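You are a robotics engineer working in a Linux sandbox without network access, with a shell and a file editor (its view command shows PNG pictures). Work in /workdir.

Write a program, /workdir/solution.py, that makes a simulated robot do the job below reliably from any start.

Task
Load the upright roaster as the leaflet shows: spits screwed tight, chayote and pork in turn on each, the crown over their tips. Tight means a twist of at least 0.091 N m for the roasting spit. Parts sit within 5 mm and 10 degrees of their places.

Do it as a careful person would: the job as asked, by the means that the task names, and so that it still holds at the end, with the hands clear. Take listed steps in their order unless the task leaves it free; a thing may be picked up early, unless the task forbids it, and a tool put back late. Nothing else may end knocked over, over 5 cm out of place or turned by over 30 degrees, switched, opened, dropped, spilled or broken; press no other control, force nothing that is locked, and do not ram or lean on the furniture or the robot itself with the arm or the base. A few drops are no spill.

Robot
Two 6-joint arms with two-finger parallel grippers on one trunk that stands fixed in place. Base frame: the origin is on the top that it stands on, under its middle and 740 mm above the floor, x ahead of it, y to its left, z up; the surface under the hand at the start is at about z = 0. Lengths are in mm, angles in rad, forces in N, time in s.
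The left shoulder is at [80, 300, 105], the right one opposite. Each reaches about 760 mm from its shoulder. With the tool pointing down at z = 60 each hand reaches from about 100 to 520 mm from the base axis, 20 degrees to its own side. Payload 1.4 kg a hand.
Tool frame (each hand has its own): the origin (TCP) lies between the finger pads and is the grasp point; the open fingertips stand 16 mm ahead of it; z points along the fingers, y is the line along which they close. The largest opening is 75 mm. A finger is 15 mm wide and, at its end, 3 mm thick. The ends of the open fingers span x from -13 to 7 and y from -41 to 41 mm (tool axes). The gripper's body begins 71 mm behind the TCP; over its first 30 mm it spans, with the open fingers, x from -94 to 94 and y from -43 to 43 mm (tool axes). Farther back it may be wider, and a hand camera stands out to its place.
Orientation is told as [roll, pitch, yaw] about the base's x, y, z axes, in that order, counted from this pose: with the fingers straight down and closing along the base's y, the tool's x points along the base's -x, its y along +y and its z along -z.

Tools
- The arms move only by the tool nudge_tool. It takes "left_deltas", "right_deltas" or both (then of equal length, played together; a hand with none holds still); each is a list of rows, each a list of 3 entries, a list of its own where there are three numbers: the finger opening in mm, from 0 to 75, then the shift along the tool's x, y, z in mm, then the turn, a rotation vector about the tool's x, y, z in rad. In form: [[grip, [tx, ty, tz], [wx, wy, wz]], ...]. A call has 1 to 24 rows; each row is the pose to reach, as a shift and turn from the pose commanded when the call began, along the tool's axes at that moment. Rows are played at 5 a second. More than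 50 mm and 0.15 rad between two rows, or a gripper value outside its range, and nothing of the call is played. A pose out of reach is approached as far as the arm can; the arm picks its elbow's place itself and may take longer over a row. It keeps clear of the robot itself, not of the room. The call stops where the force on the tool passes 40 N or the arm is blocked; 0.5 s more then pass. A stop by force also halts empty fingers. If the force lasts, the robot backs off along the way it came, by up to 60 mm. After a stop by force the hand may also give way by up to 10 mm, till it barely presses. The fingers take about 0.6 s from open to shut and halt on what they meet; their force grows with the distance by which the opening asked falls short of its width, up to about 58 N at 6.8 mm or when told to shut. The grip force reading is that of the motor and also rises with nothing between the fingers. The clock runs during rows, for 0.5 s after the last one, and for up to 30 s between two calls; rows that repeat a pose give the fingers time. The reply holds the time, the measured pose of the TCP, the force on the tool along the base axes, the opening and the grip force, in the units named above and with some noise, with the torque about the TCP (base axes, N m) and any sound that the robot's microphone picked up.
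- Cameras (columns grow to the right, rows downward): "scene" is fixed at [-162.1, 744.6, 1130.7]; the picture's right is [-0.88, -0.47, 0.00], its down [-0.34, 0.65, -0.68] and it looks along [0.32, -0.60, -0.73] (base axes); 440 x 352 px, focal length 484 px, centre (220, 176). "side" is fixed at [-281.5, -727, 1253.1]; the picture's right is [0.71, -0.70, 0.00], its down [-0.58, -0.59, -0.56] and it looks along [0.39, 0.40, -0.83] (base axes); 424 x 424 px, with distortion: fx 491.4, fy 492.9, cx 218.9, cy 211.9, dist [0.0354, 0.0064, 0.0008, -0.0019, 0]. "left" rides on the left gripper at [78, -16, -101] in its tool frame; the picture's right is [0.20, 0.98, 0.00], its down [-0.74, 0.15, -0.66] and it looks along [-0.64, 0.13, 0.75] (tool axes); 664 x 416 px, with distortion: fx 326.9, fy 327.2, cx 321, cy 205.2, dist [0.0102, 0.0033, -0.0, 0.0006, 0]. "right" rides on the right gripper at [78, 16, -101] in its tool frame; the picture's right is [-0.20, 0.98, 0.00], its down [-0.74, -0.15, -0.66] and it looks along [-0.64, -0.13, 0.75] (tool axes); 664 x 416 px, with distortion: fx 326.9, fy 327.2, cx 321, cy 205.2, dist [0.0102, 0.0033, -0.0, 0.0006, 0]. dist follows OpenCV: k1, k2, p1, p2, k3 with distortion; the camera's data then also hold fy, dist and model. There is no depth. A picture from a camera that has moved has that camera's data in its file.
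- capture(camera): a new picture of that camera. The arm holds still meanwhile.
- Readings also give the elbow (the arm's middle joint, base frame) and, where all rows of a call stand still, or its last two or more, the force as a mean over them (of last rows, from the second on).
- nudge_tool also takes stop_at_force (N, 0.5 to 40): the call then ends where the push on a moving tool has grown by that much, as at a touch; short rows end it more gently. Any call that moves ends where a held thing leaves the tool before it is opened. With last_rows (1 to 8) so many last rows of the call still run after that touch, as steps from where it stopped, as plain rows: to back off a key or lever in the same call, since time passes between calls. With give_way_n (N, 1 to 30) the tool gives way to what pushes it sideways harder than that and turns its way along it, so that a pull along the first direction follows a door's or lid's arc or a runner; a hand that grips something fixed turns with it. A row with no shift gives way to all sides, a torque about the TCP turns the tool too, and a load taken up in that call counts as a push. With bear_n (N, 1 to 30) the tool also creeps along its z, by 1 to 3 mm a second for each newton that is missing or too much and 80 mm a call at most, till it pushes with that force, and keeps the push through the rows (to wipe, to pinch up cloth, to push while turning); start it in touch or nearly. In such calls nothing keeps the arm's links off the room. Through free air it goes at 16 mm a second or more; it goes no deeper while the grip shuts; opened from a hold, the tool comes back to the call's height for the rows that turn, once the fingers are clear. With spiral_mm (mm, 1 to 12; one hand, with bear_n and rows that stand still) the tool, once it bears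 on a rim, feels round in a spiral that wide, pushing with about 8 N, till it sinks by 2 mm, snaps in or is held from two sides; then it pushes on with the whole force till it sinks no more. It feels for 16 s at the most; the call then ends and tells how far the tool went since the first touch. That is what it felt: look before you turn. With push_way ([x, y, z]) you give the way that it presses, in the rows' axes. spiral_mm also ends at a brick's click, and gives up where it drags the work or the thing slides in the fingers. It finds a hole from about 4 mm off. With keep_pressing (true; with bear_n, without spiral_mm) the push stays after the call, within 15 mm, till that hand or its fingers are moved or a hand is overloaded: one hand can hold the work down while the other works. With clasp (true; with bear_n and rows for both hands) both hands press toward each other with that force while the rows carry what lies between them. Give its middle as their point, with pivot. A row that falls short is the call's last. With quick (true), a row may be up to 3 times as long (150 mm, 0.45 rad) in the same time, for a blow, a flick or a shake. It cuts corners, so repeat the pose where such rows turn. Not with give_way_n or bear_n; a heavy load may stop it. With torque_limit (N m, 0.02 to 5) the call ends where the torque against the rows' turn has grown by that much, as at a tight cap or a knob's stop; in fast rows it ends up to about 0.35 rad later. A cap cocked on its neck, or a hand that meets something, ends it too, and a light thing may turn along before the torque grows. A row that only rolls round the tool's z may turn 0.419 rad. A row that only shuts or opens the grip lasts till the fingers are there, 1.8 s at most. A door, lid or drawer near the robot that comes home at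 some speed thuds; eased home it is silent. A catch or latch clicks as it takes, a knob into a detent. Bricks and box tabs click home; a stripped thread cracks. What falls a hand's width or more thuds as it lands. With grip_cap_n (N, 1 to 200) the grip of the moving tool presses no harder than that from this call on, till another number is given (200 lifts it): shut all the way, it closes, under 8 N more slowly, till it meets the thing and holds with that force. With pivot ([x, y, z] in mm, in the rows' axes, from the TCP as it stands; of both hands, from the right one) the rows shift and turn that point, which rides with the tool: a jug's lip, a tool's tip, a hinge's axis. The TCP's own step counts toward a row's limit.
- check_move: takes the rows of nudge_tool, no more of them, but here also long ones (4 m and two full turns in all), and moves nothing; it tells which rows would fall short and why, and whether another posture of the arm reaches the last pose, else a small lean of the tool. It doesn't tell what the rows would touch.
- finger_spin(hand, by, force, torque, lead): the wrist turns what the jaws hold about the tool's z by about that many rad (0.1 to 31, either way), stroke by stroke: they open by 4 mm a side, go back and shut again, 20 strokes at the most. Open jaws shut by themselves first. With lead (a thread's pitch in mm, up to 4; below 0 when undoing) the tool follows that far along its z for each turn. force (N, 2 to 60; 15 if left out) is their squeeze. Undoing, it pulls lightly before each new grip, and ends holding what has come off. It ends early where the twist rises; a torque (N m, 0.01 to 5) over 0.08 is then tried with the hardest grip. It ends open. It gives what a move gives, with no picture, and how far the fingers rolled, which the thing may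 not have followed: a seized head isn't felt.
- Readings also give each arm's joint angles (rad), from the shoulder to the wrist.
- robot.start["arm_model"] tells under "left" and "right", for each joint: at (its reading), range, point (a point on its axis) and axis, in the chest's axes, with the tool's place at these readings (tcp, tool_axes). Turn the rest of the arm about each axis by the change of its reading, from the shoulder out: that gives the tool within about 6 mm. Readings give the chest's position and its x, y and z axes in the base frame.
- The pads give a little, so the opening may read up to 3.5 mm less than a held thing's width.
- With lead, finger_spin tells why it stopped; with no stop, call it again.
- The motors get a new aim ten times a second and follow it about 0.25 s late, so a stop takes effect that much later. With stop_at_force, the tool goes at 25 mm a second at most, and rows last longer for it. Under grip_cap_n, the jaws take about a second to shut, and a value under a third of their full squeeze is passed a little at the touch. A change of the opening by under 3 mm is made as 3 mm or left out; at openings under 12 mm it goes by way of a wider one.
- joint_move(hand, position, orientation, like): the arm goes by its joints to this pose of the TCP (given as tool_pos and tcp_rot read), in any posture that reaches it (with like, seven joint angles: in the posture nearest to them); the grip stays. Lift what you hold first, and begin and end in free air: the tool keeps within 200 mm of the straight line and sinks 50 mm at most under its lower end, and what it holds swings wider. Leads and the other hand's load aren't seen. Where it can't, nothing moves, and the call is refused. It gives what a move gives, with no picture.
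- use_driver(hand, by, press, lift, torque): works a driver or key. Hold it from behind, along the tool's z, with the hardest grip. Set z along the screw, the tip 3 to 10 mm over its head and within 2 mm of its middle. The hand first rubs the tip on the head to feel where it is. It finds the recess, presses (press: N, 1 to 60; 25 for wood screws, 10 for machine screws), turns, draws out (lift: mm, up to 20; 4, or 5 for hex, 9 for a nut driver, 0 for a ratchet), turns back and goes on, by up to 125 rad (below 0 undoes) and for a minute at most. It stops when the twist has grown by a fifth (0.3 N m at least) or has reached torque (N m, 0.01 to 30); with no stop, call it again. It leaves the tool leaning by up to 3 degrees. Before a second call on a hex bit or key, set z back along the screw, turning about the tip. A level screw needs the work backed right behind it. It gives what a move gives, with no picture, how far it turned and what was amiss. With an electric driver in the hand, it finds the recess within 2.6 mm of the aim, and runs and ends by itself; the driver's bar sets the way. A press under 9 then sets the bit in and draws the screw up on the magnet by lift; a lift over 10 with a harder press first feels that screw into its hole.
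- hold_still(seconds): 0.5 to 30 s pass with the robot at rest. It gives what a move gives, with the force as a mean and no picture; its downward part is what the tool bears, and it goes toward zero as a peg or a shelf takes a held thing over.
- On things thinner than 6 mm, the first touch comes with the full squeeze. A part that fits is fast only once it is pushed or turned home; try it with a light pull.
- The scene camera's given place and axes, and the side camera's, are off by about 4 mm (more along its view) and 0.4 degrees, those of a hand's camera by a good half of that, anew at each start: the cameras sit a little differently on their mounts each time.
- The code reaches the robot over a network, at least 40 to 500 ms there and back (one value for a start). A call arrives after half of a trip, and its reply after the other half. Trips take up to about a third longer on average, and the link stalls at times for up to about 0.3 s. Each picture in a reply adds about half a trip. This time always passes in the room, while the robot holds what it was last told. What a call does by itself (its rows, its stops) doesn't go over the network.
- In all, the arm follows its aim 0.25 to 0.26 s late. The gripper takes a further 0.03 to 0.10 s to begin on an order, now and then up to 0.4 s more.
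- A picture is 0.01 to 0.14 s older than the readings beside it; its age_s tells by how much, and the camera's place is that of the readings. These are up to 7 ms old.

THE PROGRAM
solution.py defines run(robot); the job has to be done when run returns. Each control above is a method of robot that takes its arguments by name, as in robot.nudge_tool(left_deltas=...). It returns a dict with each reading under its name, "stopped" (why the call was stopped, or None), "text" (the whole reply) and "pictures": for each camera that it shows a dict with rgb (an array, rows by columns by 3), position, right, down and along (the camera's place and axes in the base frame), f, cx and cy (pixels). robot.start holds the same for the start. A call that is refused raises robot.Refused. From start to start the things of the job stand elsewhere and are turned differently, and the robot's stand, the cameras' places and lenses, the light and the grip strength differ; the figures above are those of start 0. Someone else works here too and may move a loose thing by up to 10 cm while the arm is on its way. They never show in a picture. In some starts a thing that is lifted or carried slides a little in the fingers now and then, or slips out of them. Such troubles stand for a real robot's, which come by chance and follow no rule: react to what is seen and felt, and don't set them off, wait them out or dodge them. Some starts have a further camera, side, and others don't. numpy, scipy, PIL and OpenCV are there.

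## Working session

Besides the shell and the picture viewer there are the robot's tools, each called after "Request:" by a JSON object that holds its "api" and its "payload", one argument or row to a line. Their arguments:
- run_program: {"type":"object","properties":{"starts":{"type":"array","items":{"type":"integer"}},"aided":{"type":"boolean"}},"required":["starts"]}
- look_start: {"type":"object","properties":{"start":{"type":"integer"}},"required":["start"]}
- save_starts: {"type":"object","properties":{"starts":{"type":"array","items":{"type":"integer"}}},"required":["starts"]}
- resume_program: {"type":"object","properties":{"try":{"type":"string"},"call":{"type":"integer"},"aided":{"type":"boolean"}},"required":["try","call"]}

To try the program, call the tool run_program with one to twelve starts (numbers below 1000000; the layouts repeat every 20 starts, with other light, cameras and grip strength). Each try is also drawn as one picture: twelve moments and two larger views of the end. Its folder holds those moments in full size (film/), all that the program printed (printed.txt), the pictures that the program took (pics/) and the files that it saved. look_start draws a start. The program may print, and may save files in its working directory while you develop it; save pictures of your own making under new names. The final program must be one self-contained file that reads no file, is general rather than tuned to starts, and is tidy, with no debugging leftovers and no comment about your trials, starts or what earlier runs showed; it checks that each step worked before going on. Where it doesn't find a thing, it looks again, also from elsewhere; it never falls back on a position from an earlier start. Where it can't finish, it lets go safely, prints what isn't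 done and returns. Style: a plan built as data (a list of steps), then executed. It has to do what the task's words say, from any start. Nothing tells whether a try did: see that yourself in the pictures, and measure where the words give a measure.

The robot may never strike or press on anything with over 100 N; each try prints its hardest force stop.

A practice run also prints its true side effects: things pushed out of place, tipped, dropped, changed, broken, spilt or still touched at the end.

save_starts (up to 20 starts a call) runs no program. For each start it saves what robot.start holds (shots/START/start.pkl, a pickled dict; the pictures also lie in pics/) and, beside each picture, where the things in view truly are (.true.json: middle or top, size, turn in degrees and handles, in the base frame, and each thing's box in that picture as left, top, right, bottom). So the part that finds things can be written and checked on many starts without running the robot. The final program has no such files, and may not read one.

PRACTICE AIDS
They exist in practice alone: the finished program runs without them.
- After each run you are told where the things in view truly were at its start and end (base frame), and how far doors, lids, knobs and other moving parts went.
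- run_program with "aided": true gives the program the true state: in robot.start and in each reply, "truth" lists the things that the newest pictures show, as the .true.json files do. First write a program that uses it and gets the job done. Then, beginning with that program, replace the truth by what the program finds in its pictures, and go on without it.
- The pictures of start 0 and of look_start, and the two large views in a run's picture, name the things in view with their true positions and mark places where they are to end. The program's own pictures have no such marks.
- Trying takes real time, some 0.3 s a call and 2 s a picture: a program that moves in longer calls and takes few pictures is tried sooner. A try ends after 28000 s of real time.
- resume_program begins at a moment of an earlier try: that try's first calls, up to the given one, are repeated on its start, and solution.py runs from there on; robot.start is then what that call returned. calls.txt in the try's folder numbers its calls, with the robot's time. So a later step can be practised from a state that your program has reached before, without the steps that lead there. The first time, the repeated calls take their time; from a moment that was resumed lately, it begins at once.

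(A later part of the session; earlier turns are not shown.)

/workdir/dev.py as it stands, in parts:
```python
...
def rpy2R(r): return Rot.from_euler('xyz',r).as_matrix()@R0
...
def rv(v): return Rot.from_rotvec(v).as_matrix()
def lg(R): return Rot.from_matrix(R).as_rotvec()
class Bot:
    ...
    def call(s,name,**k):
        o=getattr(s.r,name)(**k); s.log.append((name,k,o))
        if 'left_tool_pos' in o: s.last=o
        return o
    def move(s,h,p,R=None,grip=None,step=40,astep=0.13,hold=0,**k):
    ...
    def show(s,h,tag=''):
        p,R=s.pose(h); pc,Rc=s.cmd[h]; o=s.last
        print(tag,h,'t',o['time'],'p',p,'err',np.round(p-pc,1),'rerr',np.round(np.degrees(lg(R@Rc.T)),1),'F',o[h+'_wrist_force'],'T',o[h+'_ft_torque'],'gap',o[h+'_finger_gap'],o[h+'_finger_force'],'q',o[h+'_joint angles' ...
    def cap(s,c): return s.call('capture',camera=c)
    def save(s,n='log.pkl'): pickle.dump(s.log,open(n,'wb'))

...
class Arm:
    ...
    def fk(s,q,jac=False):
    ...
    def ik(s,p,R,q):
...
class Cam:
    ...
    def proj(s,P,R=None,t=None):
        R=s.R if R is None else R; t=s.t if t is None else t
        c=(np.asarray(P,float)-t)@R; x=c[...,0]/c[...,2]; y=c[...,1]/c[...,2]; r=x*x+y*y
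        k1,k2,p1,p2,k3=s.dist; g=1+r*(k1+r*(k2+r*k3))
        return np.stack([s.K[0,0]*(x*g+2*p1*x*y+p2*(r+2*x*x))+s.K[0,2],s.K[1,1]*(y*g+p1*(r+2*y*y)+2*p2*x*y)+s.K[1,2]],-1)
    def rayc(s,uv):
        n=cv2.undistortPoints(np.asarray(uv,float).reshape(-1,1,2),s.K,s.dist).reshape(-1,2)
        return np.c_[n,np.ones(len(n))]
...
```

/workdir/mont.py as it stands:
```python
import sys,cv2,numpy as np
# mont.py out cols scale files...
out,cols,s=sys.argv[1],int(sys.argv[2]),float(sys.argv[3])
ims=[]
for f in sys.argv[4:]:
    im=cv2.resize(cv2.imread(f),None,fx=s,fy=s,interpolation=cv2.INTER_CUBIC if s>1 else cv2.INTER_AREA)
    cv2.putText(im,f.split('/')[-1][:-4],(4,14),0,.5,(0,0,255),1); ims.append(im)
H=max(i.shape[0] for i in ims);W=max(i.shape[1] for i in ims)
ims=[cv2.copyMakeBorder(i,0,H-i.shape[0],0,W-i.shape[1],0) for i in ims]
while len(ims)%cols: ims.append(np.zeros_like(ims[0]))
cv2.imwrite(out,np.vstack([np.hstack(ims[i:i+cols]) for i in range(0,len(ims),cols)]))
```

```bash
cd /workdir; cat > cal2.py <<'E'
from dev import *
import sys
from scipy.optimize import least_squares
np.set_printoptions(precision=2,suppress=True,linewidth=170)
CAM={'left':np.array([78,-16,-101.]),'right':np.array([78,16,-101.])}
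def resid(c,R,t,o,foot,yaw,G):
    rr,rz,sr,sz=G
    d=c.rayc(o['E'])@R.T; H=t+d*((rz-t[2])/d[:,2])[:,None]; v=H[:,:2]-foot[:2]; n=v/np.linalg.norm(v,axis=1)[:,None]
    P=np.c_[foot[:2]+n*rr,np.full(len(n),rz)]; T=np.c_[-n[:,1],n[:,0],0*n[:,0]]
    a=c.proj(P,R,t); b=c.proj(P+T,R,t)-a; b/=np.linalg.norm(b,axis=1)[:,None]; e=o['E']-a
    r1=e[:,0]*b[:,1]-e[:,1]*b[:,0]
    an=yaw+np.radians([90,210,330]); S=c.proj(np.c_[foot[0]+sr*np.cos(an),foot[1]+sr*np.sin(an),np.full(3,sz)],R,t)
    r2=np.concatenate([(S[i]-o['U'][j]) for i,j in o['M']]+[[]])
    return np.r_[r1,r2*1.5]
def pnp(o,foot,yaw,G):
    c=Cam(o['pic']); an=yaw+np.radians([90,210,330]); sr=G[2]
    def match(R,t,th):
        S=c.proj(np.c_[foot[0]+sr*np.cos(an),foot[1]+sr*np.sin(an),np.full(3,G[3])],R,t)
        D=np.linalg.norm(S[:,None]-o['U'][None],axis=2); o['M']=[(i,D[i].argmin()) for i in range(3) if D[i].min()<th]
    o['M']=[]
    f=lambda x,w:np.r_[resid(c,rv(x[:3])@c.R,c.t+x[3:],o,foot,yaw,G),w*x[:3]/.05,w*x[3:]/10]
    x=least_squares(f,np.zeros(6),args=(3,),loss='soft_l1',x_scale=[.01]*3+[2]*3).x
    match(rv(x[:3])@c.R,c.t+x[3:],22)
    r=least_squares(f,x,args=(.1,),loss='cauchy',f_scale=1.5,x_scale=[.01]*3+[2]*3);x=r.x
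    match(rv(x[:3])@c.R,c.t+x[3:],8)
    r=least_squares(f,x,args=(.1,),loss='cauchy',f_scale=.5,x_scale=[.01]*3+[2]*3);x=r.x
    o['x']=x; o['rms']=np.median(abs(r.fun)); return c
if __name__=='__main__':
  for run in sys.argv[1:]:
    st,foot,yaw,out=pickle.load(open(f'v/f_{run}.pkl','rb'))
    for o in out:
        c=pnp(o,foot,yaw,(98,22,52,11)); h=o['h']; x=o['x']
        p,R=np.array(o['r'][h+'_tool_pos']),rpy2R(o['r'][h+'_tcp_rot'])
        pt=c.t+x[3:]+rv(x[:3])@(p-c.t)
        q=np.array(o['r'][h+'_joint angles'])[J]
        if run==sys.argv[1]: print(h[0],len(o['M']),'%.2f'%o['rms'],'rot',np.degrees(x[:3]),'tcp',pt-p,'q',q,'q-cmd',np.degrees(q-o['cmd']))
    pickle.dump((st,foot,yaw,out),open(f'v/f_{run}.pkl','wb'))
E
python3 cal2.py 003_start5 003_start4 003_start11
```

```text
l 3 0.09 rot [ 0.19  2.44 -0.44] tcp [-0.83  8.87 -9.59] q [ 1.14  0.25  1.75  0.85  1.93 -1.16] q-cmd [-0.17 -0.37  0.39  0.25 -0.3   0.47]
l 3 0.08 rot [-0.32  1.71  1.12] tcp [-5.08  2.7  -2.26] q [0.78 0.19 1.44 1.22 1.42 0.44] q-cmd [-0.01  0.    0.17  0.28  0.48 -0.67]
l 3 0.11 rot [-0.16  1.81  1.6 ] tcp [-0.16  5.54 -3.22] q [0.86 0.85 0.8  1.45 1.71 0.96] q-cmd [-0.03 -1.02  1.44 -1.44 -0.37 -0.61]
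l 3 0.09 rot [-0.16  1.74  2.02] tcp [-0.05  5.98 -3.11] q [0.86 0.85 0.79 1.46 1.71 0.96] q-cmd [-0.14 -1.02  1.33 -1.04 -0.25 -0.61]
l 3 0.11 rot [-0.53  1.71  0.17] tcp [-0.93  4.31 -0.52] q [0.69 0.73 1.03 1.29 1.31 0.21] q-cmd [-0.04 -0.05  0.03 -0.34  0.65  0.91]
l 3 0.33 rot [-1.52  2.3  -0.47] tcp [-2.22  7.12 -4.62] q [ 0.72  0.04  1.85  0.8   1.36 -0.61] q-cmd [ 0.21  0.23 -0.09  0.62  0.71  0.75]
l 2 0.11 rot [ 0.11  2.26 -1.75] tcp [-1.28  8.99 -9.07] q [ 1.09  0.22  1.81  0.68  1.77 -1.  ] q-cmd [ 0.2  -0.4   0.41  0.41 -0.45  0.66]
l 2 0.14 rot [ 0.15  2.22 -1.94] tcp [-2.43  7.85 -9.56] q [ 1.09  0.23  1.81  0.65  1.79 -1.  ] q-cmd [ 0.32  0.12  0.52 -0.96  0.24  0.55]
l 3 0.13 rot [-0.69  1.91 -0.26] tcp [-2.93  6.41 -4.58] q [ 0.81  0.22  1.68  0.84  1.45 -0.64] q-cmd [ 0.1   0.15 -0.16 -0.16  0.63 -0.62]
l 3 0.14 rot [-1.19  2.09  0.29] tcp [-2.49  4.55 -2.21] q [ 0.68  0.34  1.37  1.24  1.24 -1.19] q-cmd [ 0.05 -0.17  0.   -0.52  0.54  0.96]
l 3 0.09 rot [-0.72  1.59 -0.42] tcp [-1.81  3.82  0.06] q [0.67 0.5  1.24 1.24 1.29 0.14] q-cmd [ 0.06  0.01 -0.31  0.55 -0.17 -0.62]
l 3 0.09 rot [-0.74  1.64 -0.01] tcp [-0.4   5.28 -0.71] q [0.67 0.5  1.25 1.23 1.29 0.14] q-cmd [-0.12  0.41 -0.2   0.43 -0.17 -0.51]
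l 2 0.10 rot [-0.07  2.06  1.28] tcp [-3.02  5.41 -6.03] q [1.04 0.59 1.18 1.25 1.79 0.01] q-cmd [ 0.14 -0.11  0.05 -0.22 -0.57  0.71]
l 2 0.11 rot [ 0.19  2.28 -0.69] tcp [-0.45  9.43 -8.38] q [ 1.13  0.36  1.54  1.06  1.9  -0.54] q-cmd [ 0.03  0.35 -0.33  0.81 -0.34  0.72]
l 3 0.08 rot [ 0.08  2.35 -0.65] tcp [-2.91  6.42 -9.37] q [ 1.09  0.3   1.51  1.07  1.91 -1.01] q-cmd [ 0.12  0.55 -0.35 -0.31  0.65  0.75]
l 3 0.08 rot [ 0.05  2.35 -0.53] tcp [-2.77  6.35 -9.33] q [ 1.09  0.3   1.51  1.07  1.91 -1.02] q-cmd [ 0.    0.55 -0.35  0.09  0.65  0.46]
l 3 0.06 rot [-0.1   1.64  1.19] tcp [-5.72  3.4  -3.31] q [0.81 0.1  1.72 0.94 1.51 0.73] q-cmd [ 0.3   0.2  -0.06  0.49  0.7  -0.84]
l 2 0.10 rot [-0.22  2.04  1.3 ] tcp [-0.91  6.96 -5.72] q [ 1.01  0.78  0.93  1.37  1.74 -0.2 ] q-cmd [-0.02 -0.53  0.46 -0.47 -0.44  0.51]
l 1 0.21 rot [-0.38  1.77  0.6 ] tcp [-1.97  8.31 -7.37] q [ 1.02  0.4   1.61  0.76  1.81 -0.11] q-cmd [-0.03  0.34 -0.09  0.93 -0.37 -0.43]
l 1 0.19 rot [-0.43  1.7   0.43] tcp [-3.07  7.16 -7.7 ] q [ 1.02  0.4   1.61  0.73  1.82 -0.09] q-cmd [ 0.25  0.34  0.02 -0.44  0.32  0.72]
l 3 0.10 rot [-0.33  1.62  0.69] tcp [-0.51  4.01 -0.28] q [0.69 0.58 1.07 1.41 1.28 0.8 ] q-cmd [ 0.09  0.02  0.32 -0.66  0.58 -0.71]
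l 3 0.09 rot [-0.33  1.69  1.51] tcp [ 0.46  4.2  -0.51] q [0.76 0.74 0.84 1.53 1.35 0.52] q-cmd [-13.71  -8.72   1.67   4.99 -21.08  56.4 ]
l 3 0.09 rot [ 0.36  1.83 -0.7 ] tcp [-2.9   6.64 -6.37] q [ 0.89 -0.29  2.13  0.69  1.58  2.04] q-cmd [ 18.69 -31.08  24.09 -10.74  24.92  86.99]
l 3 0.07 rot [ 0.25  1.83 -0.69] tcp [-3.71  5.36 -5.45] q [ 0.83 -0.28  2.11  0.69  1.55  2.  ] q-cmd [ 15.08 -30.79  22.72 -10.51  23.6   84.87]
l 3 0.08 rot [0.01 1.88 0.6 ] tcp [-4.3   3.81 -4.26] q [1.02 0.24 1.15 1.52 1.78 0.53] q-cmd [  4.71  14.54 -35.93  35.02   4.48  80.13]
l 3 0.23 rot [-1.12  2.33 -1.4 ] tcp [-2.82  6.68 -3.81] q [ 0.73 -0.33  2.02  0.8   1.46 -0.51] q-cmd [  9.84 -36.75  32.08 -18.68  20.68  86.18]
l 3 0.10 rot [-0.24  1.2  -0.24] tcp [-6.45  2.8  -0.92] q [ 0.66 -0.06  1.74  0.96  1.31  0.67] q-cmd [ -2.54 -30.54  31.09 -19.54   2.33  73.14]
l 3 0.09 rot [-0.33  1.29  0.07] tcp [-5.25  3.89 -0.51] q [ 0.65 -0.06  1.74  0.98  1.29  0.68] q-cmd [ -2.65 -30.77  31.09 -18.62   1.24  73.54]
l 2 0.10 rot [-0.12  1.89 -0.37] tcp [-3.42  5.98 -4.29] q [ 0.72 -0.1   2.1   0.56  1.55  2.04] q-cmd [  4.06 -29.12  26.79  -7.36  18.21  73.88]
r 3 0.26 rot [ 2.34 -0.69 -0.22] tcp [-4.42  1.71  3.32] q [ 0.83 -0.09  2.04  0.84  1.71 -0.63] q-cmd [-5.41 -3.82 -2.42 12.13  0.83 19.54]
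r 3 0.06 rot [ 1.47 -1.47  0.52] tcp [-5.98  4.48  0.94] q [0.77 0.   1.78 1.16 1.74 0.35] q-cmd [-7.18 -2.96 -1.78 10.36 -1.96 16.1 ]
r 2 0.07 rot [ 0.9  -2.28 -0.59] tcp [-6.99  3.42  2.27] q [ 0.45 -0.1   2.07  0.78  1.52  1.13] q-cmd [-8.18 -9.68  6.41  7.39  2.37 14.64]
r 2 0.08 rot [ 0.92 -2.26 -0.71] tcp [-5.97  2.32  2.63] q [ 0.45 -0.1   2.08  0.77  1.51  1.14] q-cmd [ -8.18 -10.08   7.04   7.11   1.68  14.81]
r 1 0.09 rot [ 0.83 -2.05 -0.6 ] tcp [-4.45  2.69  2.36] q [0.47 0.12 1.79 1.08 1.44 0.76] q-cmd [-9.9  -9.22  9.13  2.32 -2.24 14.3 ]
r 2 0.07 rot [ 1.3  -1.75  2.  ] tcp [-3.35  2.01  1.64] q [0.59 0.12 1.71 1.2  1.55 0.8 ] q-cmd [-9.44 -6.68  4.89  5.3  -3.96 13.42]
r 2 0.29 rot [ 1.92 -1.87 -1.48] tcp [-5.89 -1.43 -1.36] q [ 0.21 -0.03  1.72  1.36  1.2  -0.67] q-cmd [-11.48 -11.59  11.34   1.19  -2.37  13.14]
r 2 0.28 rot [ 1.88 -1.87 -1.32] tcp [-6.15 -0.74 -1.26] q [ 0.21 -0.02  1.72  1.37  1.2  -0.68] q-cmd [-11.71 -11.31  11.     1.59  -2.6   12.62]
r 3 0.11 rot [ 1.55 -1.76  0.53] tcp [-4.04  1.31  1.51] q [ 0.52 -0.16  1.83  1.19  1.45 -0.25] q-cmd [-7.58 -7.    2.77  7.17 -0.89 15.28]
r 3 0.28 rot [ 2.11 -1.17 -0.01] tcp [-3.55  1.12  2.35] q [ 0.72 -0.09  1.99  0.87  1.66 -0.72] q-cmd [-6.19 -5.02 -0.15 10.37  1.33 18.35]
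r 3 0.08 rot [ 1.19 -1.98 -0.32] tcp [-5.73  3.36  1.28] q [0.52 0.03 1.63 1.35 1.45 0.18] q-cmd [-9.53 -6.88  4.6   4.83 -2.75 13.2 ]
r 3 0.08 rot [ 1.18 -1.94 -0.48] tcp [-6.24  4.1   1.11] q [0.52 0.03 1.64 1.35 1.45 0.2 ] q-cmd [-9.35 -6.99  4.77  4.83 -2.86 14.12]
r 1 0.08 rot [ 1.26 -1.29 -0.78] tcp [-5.02  6.79  3.86] q [0.62 0.22 1.45 1.44 1.55 1.36] q-cmd [-10.33  -5.47   4.03   6.03  -5.26  11.35]
r 3 0.07 rot [ 1.44 -1.32 -0.58] tcp [-7.63  6.04  1.27] q [ 0.83 -0.07  1.78  1.22  1.76  0.93] q-cmd [-6.32 -1.12 -4.49 12.67 -2.04 18.75]
r 2 0.09 rot [ 0.31 -1.76  0.29] tcp [-4.3   7.23  2.8 ] q [0.53 0.24 1.73 1.21 1.58 1.67] q-cmd [-9.88 -7.91  8.26  4.75 -4.73 12.4 ]
r 2 0.09 rot [ 0.36 -1.67  0.35] tcp [-4.01  7.62  2.58] q [0.54 0.25 1.73 1.2  1.57 1.69] q-cmd [-9.65 -7.63  8.15  4.01 -4.9  13.72]
r 3 0.21 rot [ 2.3  -0.98  0.23] tcp [-7.81  2.89  0.28] q [ 0.99 -0.32  1.98  1.21  1.87  0.04] q-cmd [-0.52  1.59 -8.23 15.37  1.06 24.91]
r 2 0.06 rot [ 1.01 -2.16  0.68] tcp [-4.98  4.23  2.36] q [0.45 0.17 1.44 1.5  1.39 1.46] q-cmd [-10.89  -8.09   8.37   2.17  -3.58  11.57]
r 3 0.09 rot [ 1.47 -1.32  0.3 ] tcp [-5.03  3.74  0.39] q [0.71 0.19 1.58 1.31 1.7  0.3 ] q-cmd [-9.19 -3.17  0.5   9.08 -4.49 15.26]
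r 3 0.07 rot [ 1.48 -1.38  0.33] tcp [-4.34  2.9   0.55] q [0.71 0.18 1.58 1.3  1.7  0.27] q-cmd [-9.42 -3.46  0.5   8.96 -4.49 13.82]
r 2 0.07 rot [ 1.03 -1.27 -0.5 ] tcp [-6.7   8.42  2.28] q [0.77 0.04 1.45 1.52 1.74 1.73] q-cmd [-8.3  -0.66 -3.64  9.78 -3.89 14.84]
r 2 0.06 rot [ 1.52 -0.97 -0.24] tcp [-5.51  4.14  0.35] q [ 0.85  0.13  1.66  1.23  1.8  -0.  ] q-cmd [ -9.3    2.96 -17.45  23.2   -3.25  57.7 ]
r 3 0.08 rot [ 1.11 -1.83 -0.15] tcp [-6.64  5.8   0.36] q [0.65 0.21 1.36 1.52 1.64 0.82] q-cmd [-15.37  -9.14   3.9    4.79  -9.57  29.  ]
r 2 0.08 rot [ 1.11 -1.73  1.65] tcp [-4.99  3.82  0.64] q [0.65 0.21 1.39 1.5  1.63 0.83] q-cmd [-15.49  -9.26   5.68   3.7   -9.75  29.4 ]
r 2 0.06 rot [ 0.55 -2.59  0.42] tcp [-6.05  3.35  2.88] q [ 0.3  -0.12  1.92  1.11  1.32  1.46] q-cmd [-15.2  -24.28  26.75  -8.88  -6.55  30.85]
r 2 0.07 rot [ 0.81 -1.58  0.41] tcp [-6.48  6.25  5.25] q [ 0.55 -0.31  2.18  0.9   1.61  1.71] q-cmd [ -5.01 -18.15  13.42   3.24   2.74  40.77]
r 2 0.09 rot [ 0.6  -0.85 -0.07] tcp [-9.76 11.86  4.47] q [ 1.01 -0.25  1.91  1.21  1.91  2.04] q-cmd [-4.22  3.68 -6.49  8.83  0.09 44.83]
r 2 0.07 rot [ 0.57 -0.78 -0.18] tcp [-9.92 12.82  5.47] q [ 0.97 -0.26  1.92  1.23  1.91  2.02] q-cmd [-6.34  2.93 -6.31  9.63  0.26 43.52]
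r 1 0.23 rot [23.78  0.95  0.15] tcp [  0.95 -31.05 -24.86] q [0.34 0.23 1.69 1.21 1.45 1.66] q-cmd [-22.67 -15.73  22.67  -8.76 -14.58  22.85]
```

```bash
cd /workdir; python3 - <<'E'
import pickle
L=pickle.load(open('runs/003_start5/log.pkl','rb'))
seen=0
for i,(n,k,o) in enumerate(L):
    if n=='nudge_tool':
        ex=[l for l in o['text'].split('\n') if not l.startswith(('left_','right_','chest','time')) and 'allow a turn' not in l]
        if ex and seen<6: seen+=1; print(i,len(list(k.values())[0]),ex,o['stopped'],[k for k in o if not k.startswith(('left_','right_','chest'))])
E
cat > cal3.py <<'E'
from cal2 import *
def tau(A,q):
    # gravity moments of three lumped masses about each joint (m*kg)
    p,R,Jm,ax,P=A.fk(q,True)
    ms=[(1,(P[1]+P[2])/2,1.0),(2,(P[2]+P[3])/2,1.0),(3,P[3],.4),(4,P[4],.4),(5,p-R[:,2]*100,.7)]
    T=np.zeros(6)
    for last,c,m in ms:
        for j in range(last+1): T[j]+=np.dot(ax[j],np.cross(c-P[j],[0,0,-9.81*m]))/1000
    return T
if __name__=='__main__':
 for run in sys.argv[1:]:
  st,foot,yaw,out=pickle.load(open(f'v/f_{run}.pkl','rb'))
  for h in('left','right'):
    A=Arm(st['arm_model'][h]); O=[o for o in out if o['h']==h and len(o['M'])>=2 and o['rms']<.16 and abs(o['x'][:3]).max()<.12]
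    D=[]
    for o in O:
        c=Cam(o['pic']); p,R=np.array(o['r'][h+'_tool_pos']),rpy2R(o['r'][h+'_tcp_rot']); q=np.array(o['r'][h+'_joint angles'])[J]
        q2,e=A.ik(p,R,q); _,_,Jm,_,_=A.fk(q2,True); x=o['x']
        pt=c.t+x[3:]+rv(x[:3])@(p-c.t)
        D.append((Jm,R,np.r_[pt-p,x[:3]],tau(A,q2),q2,p,q2-q,R.T@(c.t-p)))
    print(run,h,len(D),'ik-q',np.abs([d[6] for d in D]).max(0)*1000,'mount',np.mean([d[7] for d in D],0),np.std([d[7] for d in D],0))
    W=np.r_[1,1,1,200,200,200]
    for name in('off','off+flex'):
        rows=[];y=[]
        for Jm,R,e,T,q,p,_,_ in D:
            M=np.zeros((6,6)); M[:3,:3]=R; M[3:,3:]=R
            F=np.zeros((6,3)); F[0,0]=F[1,1]=1; F[5,2]=1; F[:3,2]=np.cross([0,0,1],p-foot)
            rows.append(W[:,None]*np.hstack([Jm,M,F]+([Jm[:,1:5]*T[1:5]] if name!='off' else []))); y.append(W*e)
        X=np.vstack(rows);y=np.concatenate(y); sg=np.r_[[.05]*6,[2]*3,[.005]*3,.3,.3,.005,[.05]*4][:X.shape[1]]
        b=np.linalg.solve(X.T@X+np.diag(.5/sg**2),X.T@y); r=(y-X@b).reshape(-1,6)/W
        print('  ',name,'off',np.degrees(b[:6]),'mt',b[6:9],np.degrees(b[9:12]),'flex',np.degrees(b[15:]),'res',r[:,:3].std(0),np.degrees(r[:,3:].std(0)))
    rj=np.array([np.linalg.solve(d[0],a) for d,a in zip(D,r)]); print('   joint res',np.degrees(rj.std(0)),'tau',np.mean([d[3] for d in D],0),np.std([d[3] for d in D],0))
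E
python3 cal3.py 003_start5 003_start4 003_start11
```

```text
70 14 ['left hand out of reach, approached as far as the arm can: row 4 (row 4: joint 4 at its end (1 is at the shoulder); short by 6.0 mm and 0.122 rad)'] None ['stopped', 'text', 'time', 'left hand out of reach, approached as far as the arm can', "left joints allow a turn about the tool's z of", 'truth', 'pictures']
76 1 ['left hand out of reach, approached as far as the arm can: row 1 (row 1: joint 6 at its end (1 is at the shoulder); short by 16.0 mm and 0.0 rad)'] None ['stopped', 'text', 'time', 'left hand out of reach, approached as far as the arm can', "left joints allow a turn about the tool's z of", 'truth', 'pictures']
80 15 ['left hand out of reach, approached as far as the arm can: row 14 (row 14: joint 4 at its end (1 is at the shoulder); short by 3.0 mm and 0.07 rad)'] None ['stopped', 'text', 'time', 'left hand out of reach, approached as far as the arm can', "left joints allow a turn about the tool's z of", 'truth', 'pictures']
96 10 ['left hand out of reach, approached as far as the arm can: row 1 (row 1: joint 6 at its end (1 is at the shoulder); short by 20.0 mm and 0.017 rad)'] None ['stopped', 'text', 'time', 'left hand out of reach, approached as far as the arm can', "left joints allow a turn about the tool's z of", 'truth', 'pictures']
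98 16 ['right hand out of reach, approached as far as the arm can: row 12 (row 12: the arm would meet the other arm; short by 4.0 mm and 0.035 rad)'] None ['stopped', 'text', 'time', 'right hand out of reach, approached as far as the arm can', "right joints allow a turn about the tool's z of", 'truth', 'pictures']
166 21 ['right hand out of reach, approached as far as the arm can: row 15 (row 15: the arm would meet the other arm; short by 4.0 mm and 0.087 rad)'] None ['stopped', 'text', 'time', 'right hand out of reach, approached as far as the arm can', "right joints allow a turn about the tool's z of", 'truth', 'pictures']
003_start5 left 25 ik-q [1.45 2.29 4.46 2.83 1.82 1.28] mount [  78.17  -16.04 -100.24] [0.19 0.38 0.24]
   off off [-1.28 -0.06  1.3   0.05 -2.32 -0.75] mt [ 0.11 -1.3  -1.81] [-0.36 -0.5   0.03] flex [] res [1.35 0.94 1.03] [0.22 0.16 0.75]
   off+flex off [-1.29 -1.02  0.4   0.08 -2.32 -0.76] mt [ 1.02 -1.4   0.29] [-0.37 -0.12  0.03] flex [0.08 0.15 0.64 1.39] res [1.19 0.96 0.92] [0.17 0.18 0.74]
   joint res [0.23 0.45 0.8  0.55 0.29 0.83] tau [ 0.    7.53  5.19  0.3   0.02 -0.01] [0.   2.03 0.32 0.3  0.24 0.1 ]
003_start5 right 21 ik-q [1.56 1.59 1.85 2.25 1.9  1.75] mount [  77.83   16.26 -100.27] [0.24 0.48 0.29]
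   off off [ 0.58 -0.66  1.34 -2.4  -0.32 -1.13] mt [ 3.18 -1.16 -4.97] [-0.13 -0.48  0.01] flex [] res [1.2  1.29 1.29] [0.26 0.16 0.67]
   off+flex off [ 0.57 -0.94  6.3  -2.73 -0.59 -1.16] mt [ 3.47 -1.73 -5.27] [ 0.02 -0.37  0.02] flex [ 0.01 -0.92  0.63  1.61] res [1.08 1.1  0.74] [0.33 0.16 0.66]
   joint res [0.42 0.34 0.51 0.49 0.37 0.9 ] tau [ 0.    5.28  5.12  0.22  0.17 -0.03] [0.   1.13 0.23 0.23 0.13 0.06]
003_start4 left 23 ik-q [1.49 1.62 2.97 3.04 1.57 2.75] mount [  78.25  -16.28 -100.12] [0.2  0.38 0.22]
   off off [ 0.06 -0.07  0.9  -0.85  0.16  0.33] mt [-0.23  0.96 -1.8 ] [-0.15 -0.36 -0.02] flex [] res [1.05 0.94 0.96] [0.15 0.11 0.65]
   off+flex off [ 0.06 -0.3   1.71 -0.88  0.15  0.32] mt [-0.03  1.01 -1.44] [-0.16 -0.31 -0.02] flex [ 0.03 -0.16  0.45  0.19] res [1.01 1.   0.91] [0.15 0.11 0.65]
   joint res [0.29 0.22 0.33 0.25 0.28 0.83] tau [ 0.    6.54  5.09  0.18  0.05 -0.01] [0.   1.39 0.16 0.16 0.2  0.06]
003_start4 right 17 ik-q [1.49 1.76 2.18 2.14 1.66 2.53] mount [  78.32   16.61 -100.45] [0.35 0.44 0.32]
   off off [-0.74 -0.35  1.62 -0.95 -1.74  0.88] mt [ 0.43 -0.89 -3.12] [ 0.14 -0.36  0.02] flex [] res [0.76 0.49 0.99] [0.12 0.13 0.55]
   off+flex off [-0.73 -0.57  3.95 -1.21 -1.65  0.85] mt [ 1.12 -0.73 -2.75] [ 0.08 -0.11  0.02] flex [ 0.01 -0.43  0.42  1.05] res [0.72 0.44 0.88] [0.14 0.12 0.55]
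   joint res [0.11 0.28 0.43 0.31 0.16 0.6 ] tau [ 0.    8.46  5.08  0.19 -0.07  0.03] [0.   0.89 0.15 0.12 0.18 0.05]
003_start11 left 23 ik-q [1.45 2.18 4.86 2.74 2.41 2.42] mount [  78.25  -16.21 -100.27] [0.2  0.45 0.28]
   off off [-1.73  0.48  0.38  1.48 -2.43 -1.38] mt [-4.05 -0.37  5.34] [-0.28 -0.07  0.02] flex [] res [1.26 0.88 0.67] [0.26 0.18 0.69]
   off+flex off [-1.74 -0.03 -2.13  1.54 -2.39 -1.39] mt [-2.6  -0.63  7.37] [-0.26  0.44  0.02] flex [0.05 0.41 0.62 1.6 ] res [1.03 0.88 0.65] [0.22 0.16 0.69]
   joint res [0.22 0.38 0.65 0.46 0.3  0.75] tau [ 0.    7.54  5.18  0.3   0.04 -0.02] [0.   2.12 0.33 0.31 0.25 0.1 ]
003_start11 right 25 ik-q [1.6  1.93 1.78 1.76 1.61 2.46] mount [  78.45   16.42 -100.29] [0.34 0.68 0.46]
   off off [-0.24  0.58  0.31 -0.64 -1.03 -5.67] mt [-2.72  2.32  1.32] [-0.17 -0.58 -0.09] flex [] res [1.81 1.76 0.81] [0.33 0.16 1.26]
   off+flex off [-0.2   0.97  1.59 -0.73 -1.19 -5.58] mt [-2.75  1.9   1.03] [-0.05 -0.55 -0.09] flex [-0.08 -0.23 -0.27  0.83] res [1.76 1.62 0.81] [0.36 0.13 1.27]
   joint res [0.53 0.52 0.61 0.55 0.47 1.61] tau [ 0.    5.26  5.09  0.19  0.16 -0.03] [0.   1.18 0.2  0.21 0.14 0.05]
```

```bash
cd /workdir
cat > solution.py <<'E'
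import sys,os
sys.path.insert(0,'/workdir')
from dev import *
np.set_printoptions(precision=2,suppress=True,linewidth=170)
def run(robot):
    b=Bot(robot); h='right'
    A=Arm(robot.start['arm_model'][h])
    def q(): return A.ik(*b.pose(h),np.array(b.last[h+'_joint angles'])[J])[0]
    def sh(t):
        qc=A.ik(*b.cmd[h],q())[0]; o=b.last
        ex=[l for l in o['text'].split('\n') if not l.startswith(('left_','right_','chest','time')) and 'allow a turn' not in l]
        print(t,o['time'],'dq',np.degrees(q()-qc),'dp',b.pose(h)[0]-b.cmd[h][0],'F',o[h+'_wrist_force'],ex)
    def jm(p,r):
        b.call('joint_move',hand=h,position=list(map(float,p)),orientation=list(map(float,r))); b.cmd[h]=(np.array(p,float),rpy2R(r))
    try:
        jm([300,-200,140],[0,0,0.3]); sh('jm')
        b.call('hold_still',seconds=2); sh('hold')
        jm([300,-200,141],[0,0,0.3]); sh('jm small')
        q0=A.ik(*b.cmd[h],q())[0]
        for d in list(np.arange(.25,2.1,.25))+list(np.arange(1.75,-1.1,-.25)):
            b.move(h,*A.fk(q0+np.radians(d))); sh('step %.2f'%d)
        for d in (3,-3,1,-1,8,0):
            b.move(h,*A.fk(q0+np.radians(d))); sh('big %.2f'%d)
        b.call('hold_still',seconds=2); sh('hold')
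        # dither
        for rep in range(3):
            pc,Rc=b.cmd[h]; qt=q0+np.radians(2*rep+1); P=[A.fk(qt+np.radians(a)) for a in (1.2,1.2,-.9,-.9,.7,.7,-.5,-.5,.3,0)]
            b.call('nudge_tool',right_deltas=[[75,list(Rc.T@(a-pc)),list(lg(Rc.T@R))] for a,R in P]); b.cmd[h]=P[-1]; sh('dither')
        b.move(h,[200,-150,60],rpy2R([0,0,.3]),grip=0); sh('above')
        b.move(h,[200,-150,35]); sh('above')
        for z in (25,20,15,10,5,0,-5,-10,5,20,35):
            b.move(h,[200,-150,z]); sh('z%d'%z)
        keep=b.cmd[h]
        b.move(h,[200,-150,-20],stop_at_force=5); sh('touch'); print(b.pose(h)[0])
        b.move(h,b.cmd[h][0]+[0,0,30]); sh('up'); print(b.pose(h)[0])
        b.move(h,[200,-150,120],grip=30)
        b.move(h,[250,-151,120],rpy2R([0,0,1.57]))
        b.move(h,[245,-151,26]); sh('rim'); b.cap(h)
        b.move(h,[245,-151,26],grip=0,hold=3); b.show(h); b.cap(h)
        b.move(h,[245,-151,34]); b.show(h);  b.cap(h)
        b.move(h,[170,-151,28],step=10); b.show(h); b.cap(h)
        b.move(h,[170,-151,28],grip=30,hold=3); b.move(h,[170,-151,120]); b.cap('scene')
    finally:
        b.save()
E
```

```text
(no output)
```

Request:
{"api": "run_program", "payload": {
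  "starts": [0],
  "aided": true
}}

```text
start 0: the program crashed; ended at 35 s after 32 calls; force stops 0; side effects: none; picture: runs/004_start0/film.png
truly, at the start (base frame, mm): roaster foot middle [337.0, -151.0, 11.0], turned -86.0 degrees; chayote round middle [229.0, 289.0, 16.0], turned 97.0 degrees; pork round middle [230.0, -384.0, 19.0], turned -176.0 degrees; chayote round middle [292.0, 259.0, 19.0], turned -178.0 degrees; pork round middle [348.0, -377.0, 19.0], turned -114.0 degrees; chayote round middle [185.0, 215.0, 15.0], turned 36.0 degrees; pork round middle [296.0, -528.0, 19.0], turned 178.0 degrees; chayote round middle [289.0, 1.0, 19.0], turned -79.0 degrees; pork round middle [324.0, -440.0, 19.0], turned -90.0 degrees; chayote round middle [214.0, -7.0, 16.0], turned -135.0 degrees; pork round middle [174.0, -543.0, 9.0], turned 22.0 degrees; chayote round middle [150.0, 80.0, 9.0], turned 163.0 degrees; pork round middle [355.0, -530.0, 19.0], turned 178.0 degrees; roaster crown middle [474.0, -480.0, 25.0], turned -126.0 degrees; roasting spit middle [357.0, 283.0, 14.0], turned -21.0 degrees; roasting spit middle [495.0, 244.0, 19.0], turned 88.0 degrees
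truly, at the end (base frame, mm): roaster foot middle [337.0, -151.0, 11.0], turned -86.0 degrees; chayote round middle [229.0, 289.0, 16.0], turned 97.0 degrees; pork round middle [230.0, -384.0, 19.0], turned -176.0 degrees; chayote round middle [292.0, 259.0, 19.0], turned -178.0 degrees; pork round middle [348.0, -377.0, 19.0], turned -114.0 degrees; chayote round middle [185.0, 215.0, 15.0], turned 36.0 degrees; pork round middle [296.0, -528.0, 19.0], turned 178.0 degrees; chayote round middle [289.0, 1.0, 19.0], turned -79.0 degrees; pork round middle [324.0, -440.0, 19.0], turned -90.0 degrees; chayote round middle [214.0, -7.0, 16.0], turned -135.0 degrees; pork round middle [174.0, -543.0, 9.0], turned 22.0 degrees; chayote round middle [150.0, 80.0, 9.0], turned 163.0 degrees; pork round middle [355.0, -530.0, 19.0], turned 178.0 degrees; roaster crown middle [474.0, -480.0, 25.0], turned -126.0 degrees; roasting spit middle [357.0, 283.0, 14.0], turned -21.0 degrees; roasting spit middle [495.0, 244.0, 19.0], turned 88.0 degrees
0 15.5 dq [0.09 0.   0.27 0.26 0.23 0.48] dp [-2.   -0.78 -0.67] F [1.4, 0.7, -0.1] []
step 0.75 16.4 dq [0.   0.28 0.06 0.46 0.39 0.28] dp [-1.48 -1.59 -0.93] F [-0.8, 0.5, -0.5] []
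step 0.50 17.2 dq [-0.05  0.08  0.18  0.4   0.38  0.46] dp [-1.76 -1.78 -0.61] F [-1.7, -0.6, -1.5] []
step 0.25 18.1 dq [0.13 0.13 0.12 0.52 0.53 0.53] dp [-2.13 -1.45 -0.54] F [-0.4, -0.8, -1.3] []
step 0.00 19.0 dq [0.22 0.07 0.32 0.35 0.51 0.5 ] dp [-2.4 -1.1 -1.2] F [0.0, 0.8, -0.4] []
step -0.25 19.9 dq [0.1  0.2  0.03 0.54 0.54 0.28] dp [-1.76 -1.63 -0.6 ] F [0.9, -0.8, -0.6] []
step -0.50 20.7 dq [0.09 0.2  0.24 0.37 0.56 0.61] dp [-1.92 -1.54 -1.53] F [-0.5, 0.5, -1.9] []
step -0.75 21.6 dq [0.07 0.08 0.18 0.38 0.59 0.47] dp [-1.67 -1.73 -0.8 ] F [-0.2, 0.4, -1.7] []
step -1.00 22.5 dq [0.1  0.08 0.19 0.52 0.58 0.33] dp [-2.32 -1.91 -0.8 ] F [0.4, 0.2, -2.0] []
big 3.00 23.5 dq [-0.23  0.09 -0.51 -0.34 -0.63 -0.92] dp [3.08 1.58 0.74] F [0.6, -0.9, 1.2] []
big -3.00 24.8 dq [-0.13  0.46 -0.06  0.82  0.93  0.82] dp [-1.73 -3.45 -1.83] F [-0.1, 0.7, -1.3] []
big 1.00 25.9 dq [-0.05 -0.15 -0.24 -0.57 -0.6  -0.85] dp [2.6  2.02 0.93] F [-0.5, -0.8, 1.0] []
big -1.00 26.8 dq [-0.24  0.32  0.06  0.59  0.74  0.27] dp [-1.22 -3.71 -1.3 ] F [0.2, -1.0, -0.5] []
big 8.00 28.3 dq [ 0.06  0.06 -0.61 -0.46 -0.77 -0.91] dp [ 2.77  3.64 -0.11] F [-0.9, 0.3, 0.0] []
big 0.00 29.7 dq [0.05 0.14 0.54 0.45 0.93 0.74] dp [-2.9 -3.2 -2.2] F [0.8, -0.3, -1.9] []
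hold 32.4 dq [-0.04  0.08  0.51  0.08  0.34  0.47] dp [-1.8 -1.6 -2.1] F [0.9, -0.1, -0.8] []
dither 35.1 dq [ 0.06 -0.08  0.21 -0.09  0.02  0.17] dp [-0.6   0.12 -0.47] F [0.2, 0.0, 0.2] []
Traceback (most recent call last):
  File "solution.py", line 28, in run
    b.call('nudge_tool',right_deltas=[[75,list(Rc.T@(a-pc)),list(lg(Rc.T@R))] for a,R in P]); b.cmd[h]=P[-1]; sh('dither')
    ~~~~~~^^^^^^^^^^^^^^^^^^^^^^^^^^^^^^^^^^^^^^^^^^^^^^^^^^^^^^^^^^^^^^^^^^^^^^^^^^^^^^^^^^
  File "/workdir/dev.py", line 15, in call
    o=getattr(s.r,name)(**k); s.log.append((name,k,o))
Refused: row 1 steps farther than a row can; nothing moved
```

```bash
cd /workdir; head -16 runs/004_start0/printed.txt; python3 - <<'E'
s=open('solution.py').read()
a=s.index("        for d in list(np.arange(.25"); b=s.index("        # dither")
s=s[:a]+s[b:]
s=s.replace("qt=q0+np.radians(2*rep+1); P=[A.fk(qt+np.radians(a)) for a in (1.2,1.2,-.9,-.9,.7,.7,-.5,-.5,.3,0)]","qt=q0+np.radians(1*rep+1); P=[A.fk(qt+np.radians(a)*np.array([.3,.3,.3,1,1,1])) for a in (0,0,-.8,-.8,.6,.6,-.3,0)]")
open('solution.py','w').write(s)
E
```

```text
jm 1.1 dq [-0.21  0.29 -0.3   0.5  -0.44 -0.73] dp [-0.6 -0.5  0.3] F [1.9, 1.2, 0.9] []
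hold 3.8 dq [-0.01  0.24 -0.18  0.42 -0.44 -0.41] dp [-1.2  0.5  0. ] F [1.5, 0.3, 1.7] []
jm small 4.7 dq [-0.01  0.13  0.13  0.11 -0.43 -0.41] dp [-1.2  0.5 -0.9] F [0.2, 0.2, -0.4] []
step 0.25 5.6 dq [-0.07 -0.05 -0.14 -0.12 -0.57 -0.41] dp [0.57 1.35 0.66] F [0.1, -0.8, 0.3] []
step 0.50 6.5 dq [-0.17 -0.22 -0.08 -0.3  -0.69 -0.4 ] dp [0.94 1.42 0.99] F [-0.4, -0.5, 0.2] []
step 0.75 7.5 dq [ 0.15 -0.02 -0.21 -0.19 -0.28 -0.37] dp [1.02 1.71 0.67] F [0.2, -0.6, 0.8] []
step 1.00 8.4 dq [ 0.01 -0.17 -0.13 -0.34 -0.41 -0.34] dp [1.3  1.62 0.83] F [-0.4, -0.9, 0.6] []
step 1.25 9.3 dq [-0.01 -0.07 -0.14 -0.25 -0.52 -0.54] dp [0.98 1.55 0.54] F [-0.5, -0.6, -0.1] []
step 1.50 10.2 dq [-0.17 -0.43  0.27 -0.51 -0.67 -0.47] dp [0.37 1.1  0.32] F [0.9, -0.5, 1.5] []
step 1.75 11.1 dq [-0.11 -0.05 -0.13 -0.33 -0.38 -0.76] dp [1.65 0.77 0.26] F [-1.1, -1.2, -0.5] []
step 2.00 11.9 dq [-0.2  -0.33  0.15 -0.37 -0.56 -0.63] dp [0.54 0.55 0.37] F [0.6, -0.3, 0.4] []
step 1.75 12.8 dq [ 0.04 -0.1   0.39 -0.14 -0.31 -0.27] dp [-1.35  0.37 -1.04] F [-1.6, -0.6, -1.6] []
step 1.50 13.7 dq [-0.04  0.08  0.37 -0.03 -0.24 -0.06] dp [-1.43 -0.1  -1.58] F [0.5, -0.3, -1.6] []
step 1.25 14.6 dq [0.13 0.23 0.19 0.18 0.02 0.17] dp [-1.52  0.05 -1.36] F [1.2, 0.1, -0.7] []
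step 1.00 15.5 dq [0.09 0.   0.27 0.26 0.23 0.48] dp [-2.   -0.78 -0.67] F [1.4, 0.7, -0.1] []
step 0.75 16.4 dq [0.   0.28 0.06 0.46 0.39 0.28] dp [-1.48 -1.59 -0.93] F [-0.8, 0.5, -0.5] []
```

Request:
{"api": "run_program", "payload": {
  "starts": [0]
}}

```text
start 0: the program ran to its end; ended at 41 s after 34 calls; force stops 4, the hardest at 66 N; side effects: none; picture: runs/005_start0/film.png
truly, at the start (base frame, mm): roaster foot middle [337.0, -151.0, 11.0], turned -86.0 degrees; chayote round middle [229.0, 289.0, 16.0], turned 97.0 degrees; pork round middle [230.0, -384.0, 19.0], turned -176.0 degrees; chayote round middle [292.0, 259.0, 19.0], turned -178.0 degrees; pork round middle [348.0, -377.0, 19.0], turned -114.0 degrees; chayote round middle [185.0, 215.0, 15.0], turned 36.0 degrees; pork round middle [296.0, -528.0, 19.0], turned 178.0 degrees; chayote round middle [289.0, 1.0, 19.0], turned -79.0 degrees; pork round middle [324.0, -440.0, 19.0], turned -90.0 degrees; chayote round middle [214.0, -7.0, 16.0], turned -135.0 degrees; pork round middle [174.0, -543.0, 9.0], turned 22.0 degrees; chayote round middle [150.0, 80.0, 9.0], turned 163.0 degrees; pork round middle [355.0, -530.0, 19.0], turned 178.0 degrees; roaster crown middle [474.0, -480.0, 25.0], turned -126.0 degrees; roasting spit middle [357.0, 283.0, 14.0], turned -21.0 degrees; roasting spit middle [495.0, 244.0, 19.0], turned 88.0 degrees
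truly, at the end (base frame, mm): roaster foot middle [323.0, -146.0, 11.0], turned -83.0 degrees; chayote round middle [229.0, 289.0, 16.0], turned 97.0 degrees; pork round middle [230.0, -384.0, 19.0], turned -176.0 degrees; chayote round middle [292.0, 259.0, 19.0], turned -178.0 degrees; pork round middle [348.0, -377.0, 19.0], turned -114.0 degrees; chayote round middle [185.0, 215.0, 15.0], turned 36.0 degrees; pork round middle [296.0, -528.0, 19.0], turned 178.0 degrees; chayote round middle [289.0, 1.0, 19.0], turned -79.0 degrees; pork round middle [324.0, -440.0, 19.0], turned -90.0 degrees; chayote round middle [214.0, -7.0, 16.0], turned -135.0 degrees; pork round middle [174.0, -543.0, 9.0], turned 22.0 degrees; chayote round middle [150.0, 80.0, 9.0], turned 163.0 degrees; pork round middle [355.0, -530.0, 19.0], turned 178.0 degrees; roaster crown middle [474.0, -480.0, 25.0], turned -126.0 degrees; roasting spit middle [357.0, 283.0, 14.0], turned -21.0 degrees; roasting spit middle [495.0, 244.0, 19.0], turned 88.0 degrees
assed its limit at 66 N (the readings are from after the stop); the commanded pose is now the measured one
z-10 21.4 dq [ 0. -0.  0. -0.  0.  0.] dp [0. 0. 0.] F [1.9, -0.9, 17.2] ['stops so far: 3, the hardest at 66 N', 'stopped in row 1 (right hand): the force on the tool passed its limit at 66 N (the readings are from after the stop); the commanded pose is now the measured one']
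STOP stopped in row 1 (right hand): the force on the tool passed its limit at 44 N (the readings are from after the stop); the commanded pose is now the measured one
z5 22.6 dq [ 0. -0.  0. -0.  0.  0.] dp [0. 0. 0.] F [2.4, -0.8, 18.1] ['stops so far: 4, the hardest at 66 N', 'stopped in row 1 (right hand): the force on the tool passed its limit at 44 N (the readings are from after the stop); the commanded pose is now the measured one']
z20 23.5 dq [ 0.15  0.4   0.42 -0.22  0.1   0.32] dp [-2.  -1.1 -2.8] F [-0.7, -1.0, 4.4] ['stops so far: 4, the hardest at 66 N']
z35 24.4 dq [ 0.05  0.67  0.7  -0.99  0.01  0.33] dp [-0.8 -0.2 -5.2] F [0.3, -0.8, -1.4] ['stops so far: 4, the hardest at 66 N']
STOP stopped in row 1 (right hand): the force on the tool changed by as much as was asked; the commanded pose now lies on the row's line, as far along as the tool got
touch 26.2 dq [-0. -0.  0. -0. -0. -0.] dp [0. 0. 0.] F [0.6, -0.5, 1.2] ['stops so far: 4, the hardest at 66 N', "stopped in row 1 (right hand): the force on the tool changed by as much as was asked; the commanded pose now lies on the row's line, as far along as the tool got"]
[ 195.2 -154.    17.8]
up 27.1 dq [ 0.04  0.35  0.2  -2.21 -0.08 -0.05] dp [ 5.6  5.3 -3.6] F [-0.4, -0.2, -2.2] ['stops so far: 4, the hardest at 66 N']
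[ 200.8 -148.7   44.2]
rim 32.2 dq [-0.14  0.1  -0.79  1.62 -0.22 -0.19] dp [-1.5 -1.6  3.2] F [0.2, -0.7, 0.4] ['stops so far: 4, the hardest at 66 N']
 right t 34.1 p [ 249.8 -149.    27.3] err [4.8 2.  1.3] rerr [ 0.2 -1.8 -4. ] F [-3.0, 0.2, 2.4] T [0.2, -0.66, -0.74] gap 9.0 57.7 q [0.803, 0.065, 0.0, 2.157, 0.895, 1.592, -0.696]
 right t 35.2 p [ 249.4 -153.7   32.8] err [ 4.4 -2.7 -1.2] rerr [-0.9 -2.  -3.7] F [-0.6, -2.7, -5.1] T [0.06, -0.53, -0.59] gap 8.3 57.8 q [0.803, 0.056, 0.0, 2.147, 0.929, 1.607, -0.703]
STOP stopped in row 7 (right hand): the held thing left the tool; the commanded pose is now the measured one
 right t 37.5 p [ 190.2 -149.8   28.6] err [0. 0. 0.] rerr [0. 0. 0.] F [0.9, 1.9, 0.4] T [0.06, -0.02, 0.03] gap 0.0 44.7 q [0.991, -0.084, 0.0, 2.297, 0.913, 1.585, -0.593]
```

```bash
cd /workdir; head -18 runs/005_start0/printed.txt | cut -c1-200;  P=runs/005_start0/pics; ls $P | grep png | tr '\n' ' '; python3 mont.py v/a.png 2 1 $(ls $P/*_right.png | tail -4)
```

```text
jm 1.1 dq [-0.21  0.29 -0.3   0.5  -0.44 -0.73] dp [-0.6 -0.5  0.3] F [1.9, 1.2, 0.9] []
hold 3.8 dq [-0.01  0.24 -0.18  0.42 -0.44 -0.41] dp [-1.2  0.5  0. ] F [1.5, 0.3, 1.7] []
jm small 4.7 dq [-0.01  0.13  0.13  0.11 -0.43 -0.41] dp [-1.2  0.5 -0.9] F [0.2, 0.2, -0.4] []
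dither 7.0 dq [ 0.03  0.01 -0.05  0.12 -0.09 -0.04] dp [-0.4   0.22  0.23] F [2.1, 0.7, 0.7] []
dither 9.3 dq [ 0.   -0.05  0.08  0.01 -0.16 -0.03] dp [-0.56  0.25 -0.03] F [-0.3, -0.6, 0.3] []
dither 11.6 dq [ 0.15 -0.09  0.1   0.06 -0.05 -0.04] dp [-0.92  0.38  0.14] F [-2.5, -0.9, -1.7] []
above 12.8 dq [-0.13 -0.13 -0.2   2.18  0.27 -1.63] dp [-4.7 -7.4  2.7] F [1.1, 0.8, 1.2] []
above 13.7 dq [ 0.33 -0.56 -0.24  1.87  0.27 -0.07] dp [-4.6 -3.7  3.9] F [-0.1, -0.9, 1.9] []
z25 14.6 dq [ 0.26 -0.45 -0.11  1.11  0.25 -0.03] dp [-2.7 -2.2  2.5] F [-0.6, 0.4, 0.3] []
z20 15.4 dq [ 0.22 -0.37 -0.06  0.81  0.27 -0.01] dp [-1.9 -1.7  1.9] F [0.2, -1.0, 1.8] []
z15 16.3 dq [ 0.2  -0.5   0.11  0.77  0.27 -0.03] dp [-2.3 -2.2  1.7] F [-0.5, -0.5, 0.2] []
z10 17.2 dq [ 0.   -0.76 -0.57  1.98 -0.11 -0.12] dp [-2.8 -2.2  5.7] F [1.2, -0.3, 23.1] []
z5 18.1 dq [-0.02 -0.82 -0.93  3.22 -0.23 -0.25] dp [-5.  -3.9  8. ] F [2.8, -1.0, 30.3] []
STOP stopped in row 1 (right hand): the force on the tool passed its limit at 51 N (the readings are from after the stop); the commanded pose is now the measured one
z0 19.2 dq [-0. -0.  0. -0. -0. -0.] dp [0. 0. 0.] F [1.3, -0.2, 18.0] ['stops so far: 1, the hardest at 51 N', 'stopped in row 1 (right hand): the force on the tool passed its limit at 51 N (the read
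STOP stopped in row 1 (right hand): the force on the tool passed its limit at 54 N (the readings are from after the stop); the commanded pose is now the measured one
z-5 20.3 dq [ 0.  0. -0.  0.  0.  0.] dp [0. 0. 0.] F [1.4, 0.5, 17.8] ['stops so far: 2, the hardest at 54 N', 'stopped in row 1 (right hand): the force on the tool passed its limit at 54 N (the read
STOP stopped in row 1 (right hand): the force on the tool passed its limit at 66 N (the readings are from after the stop); the commanded pose is now the measured one
000_left.png 000_right.png 000_scene.png 000_side.png 030_right.png 032_right.png 034_right.png 037_right.png 040_scene.png 
```

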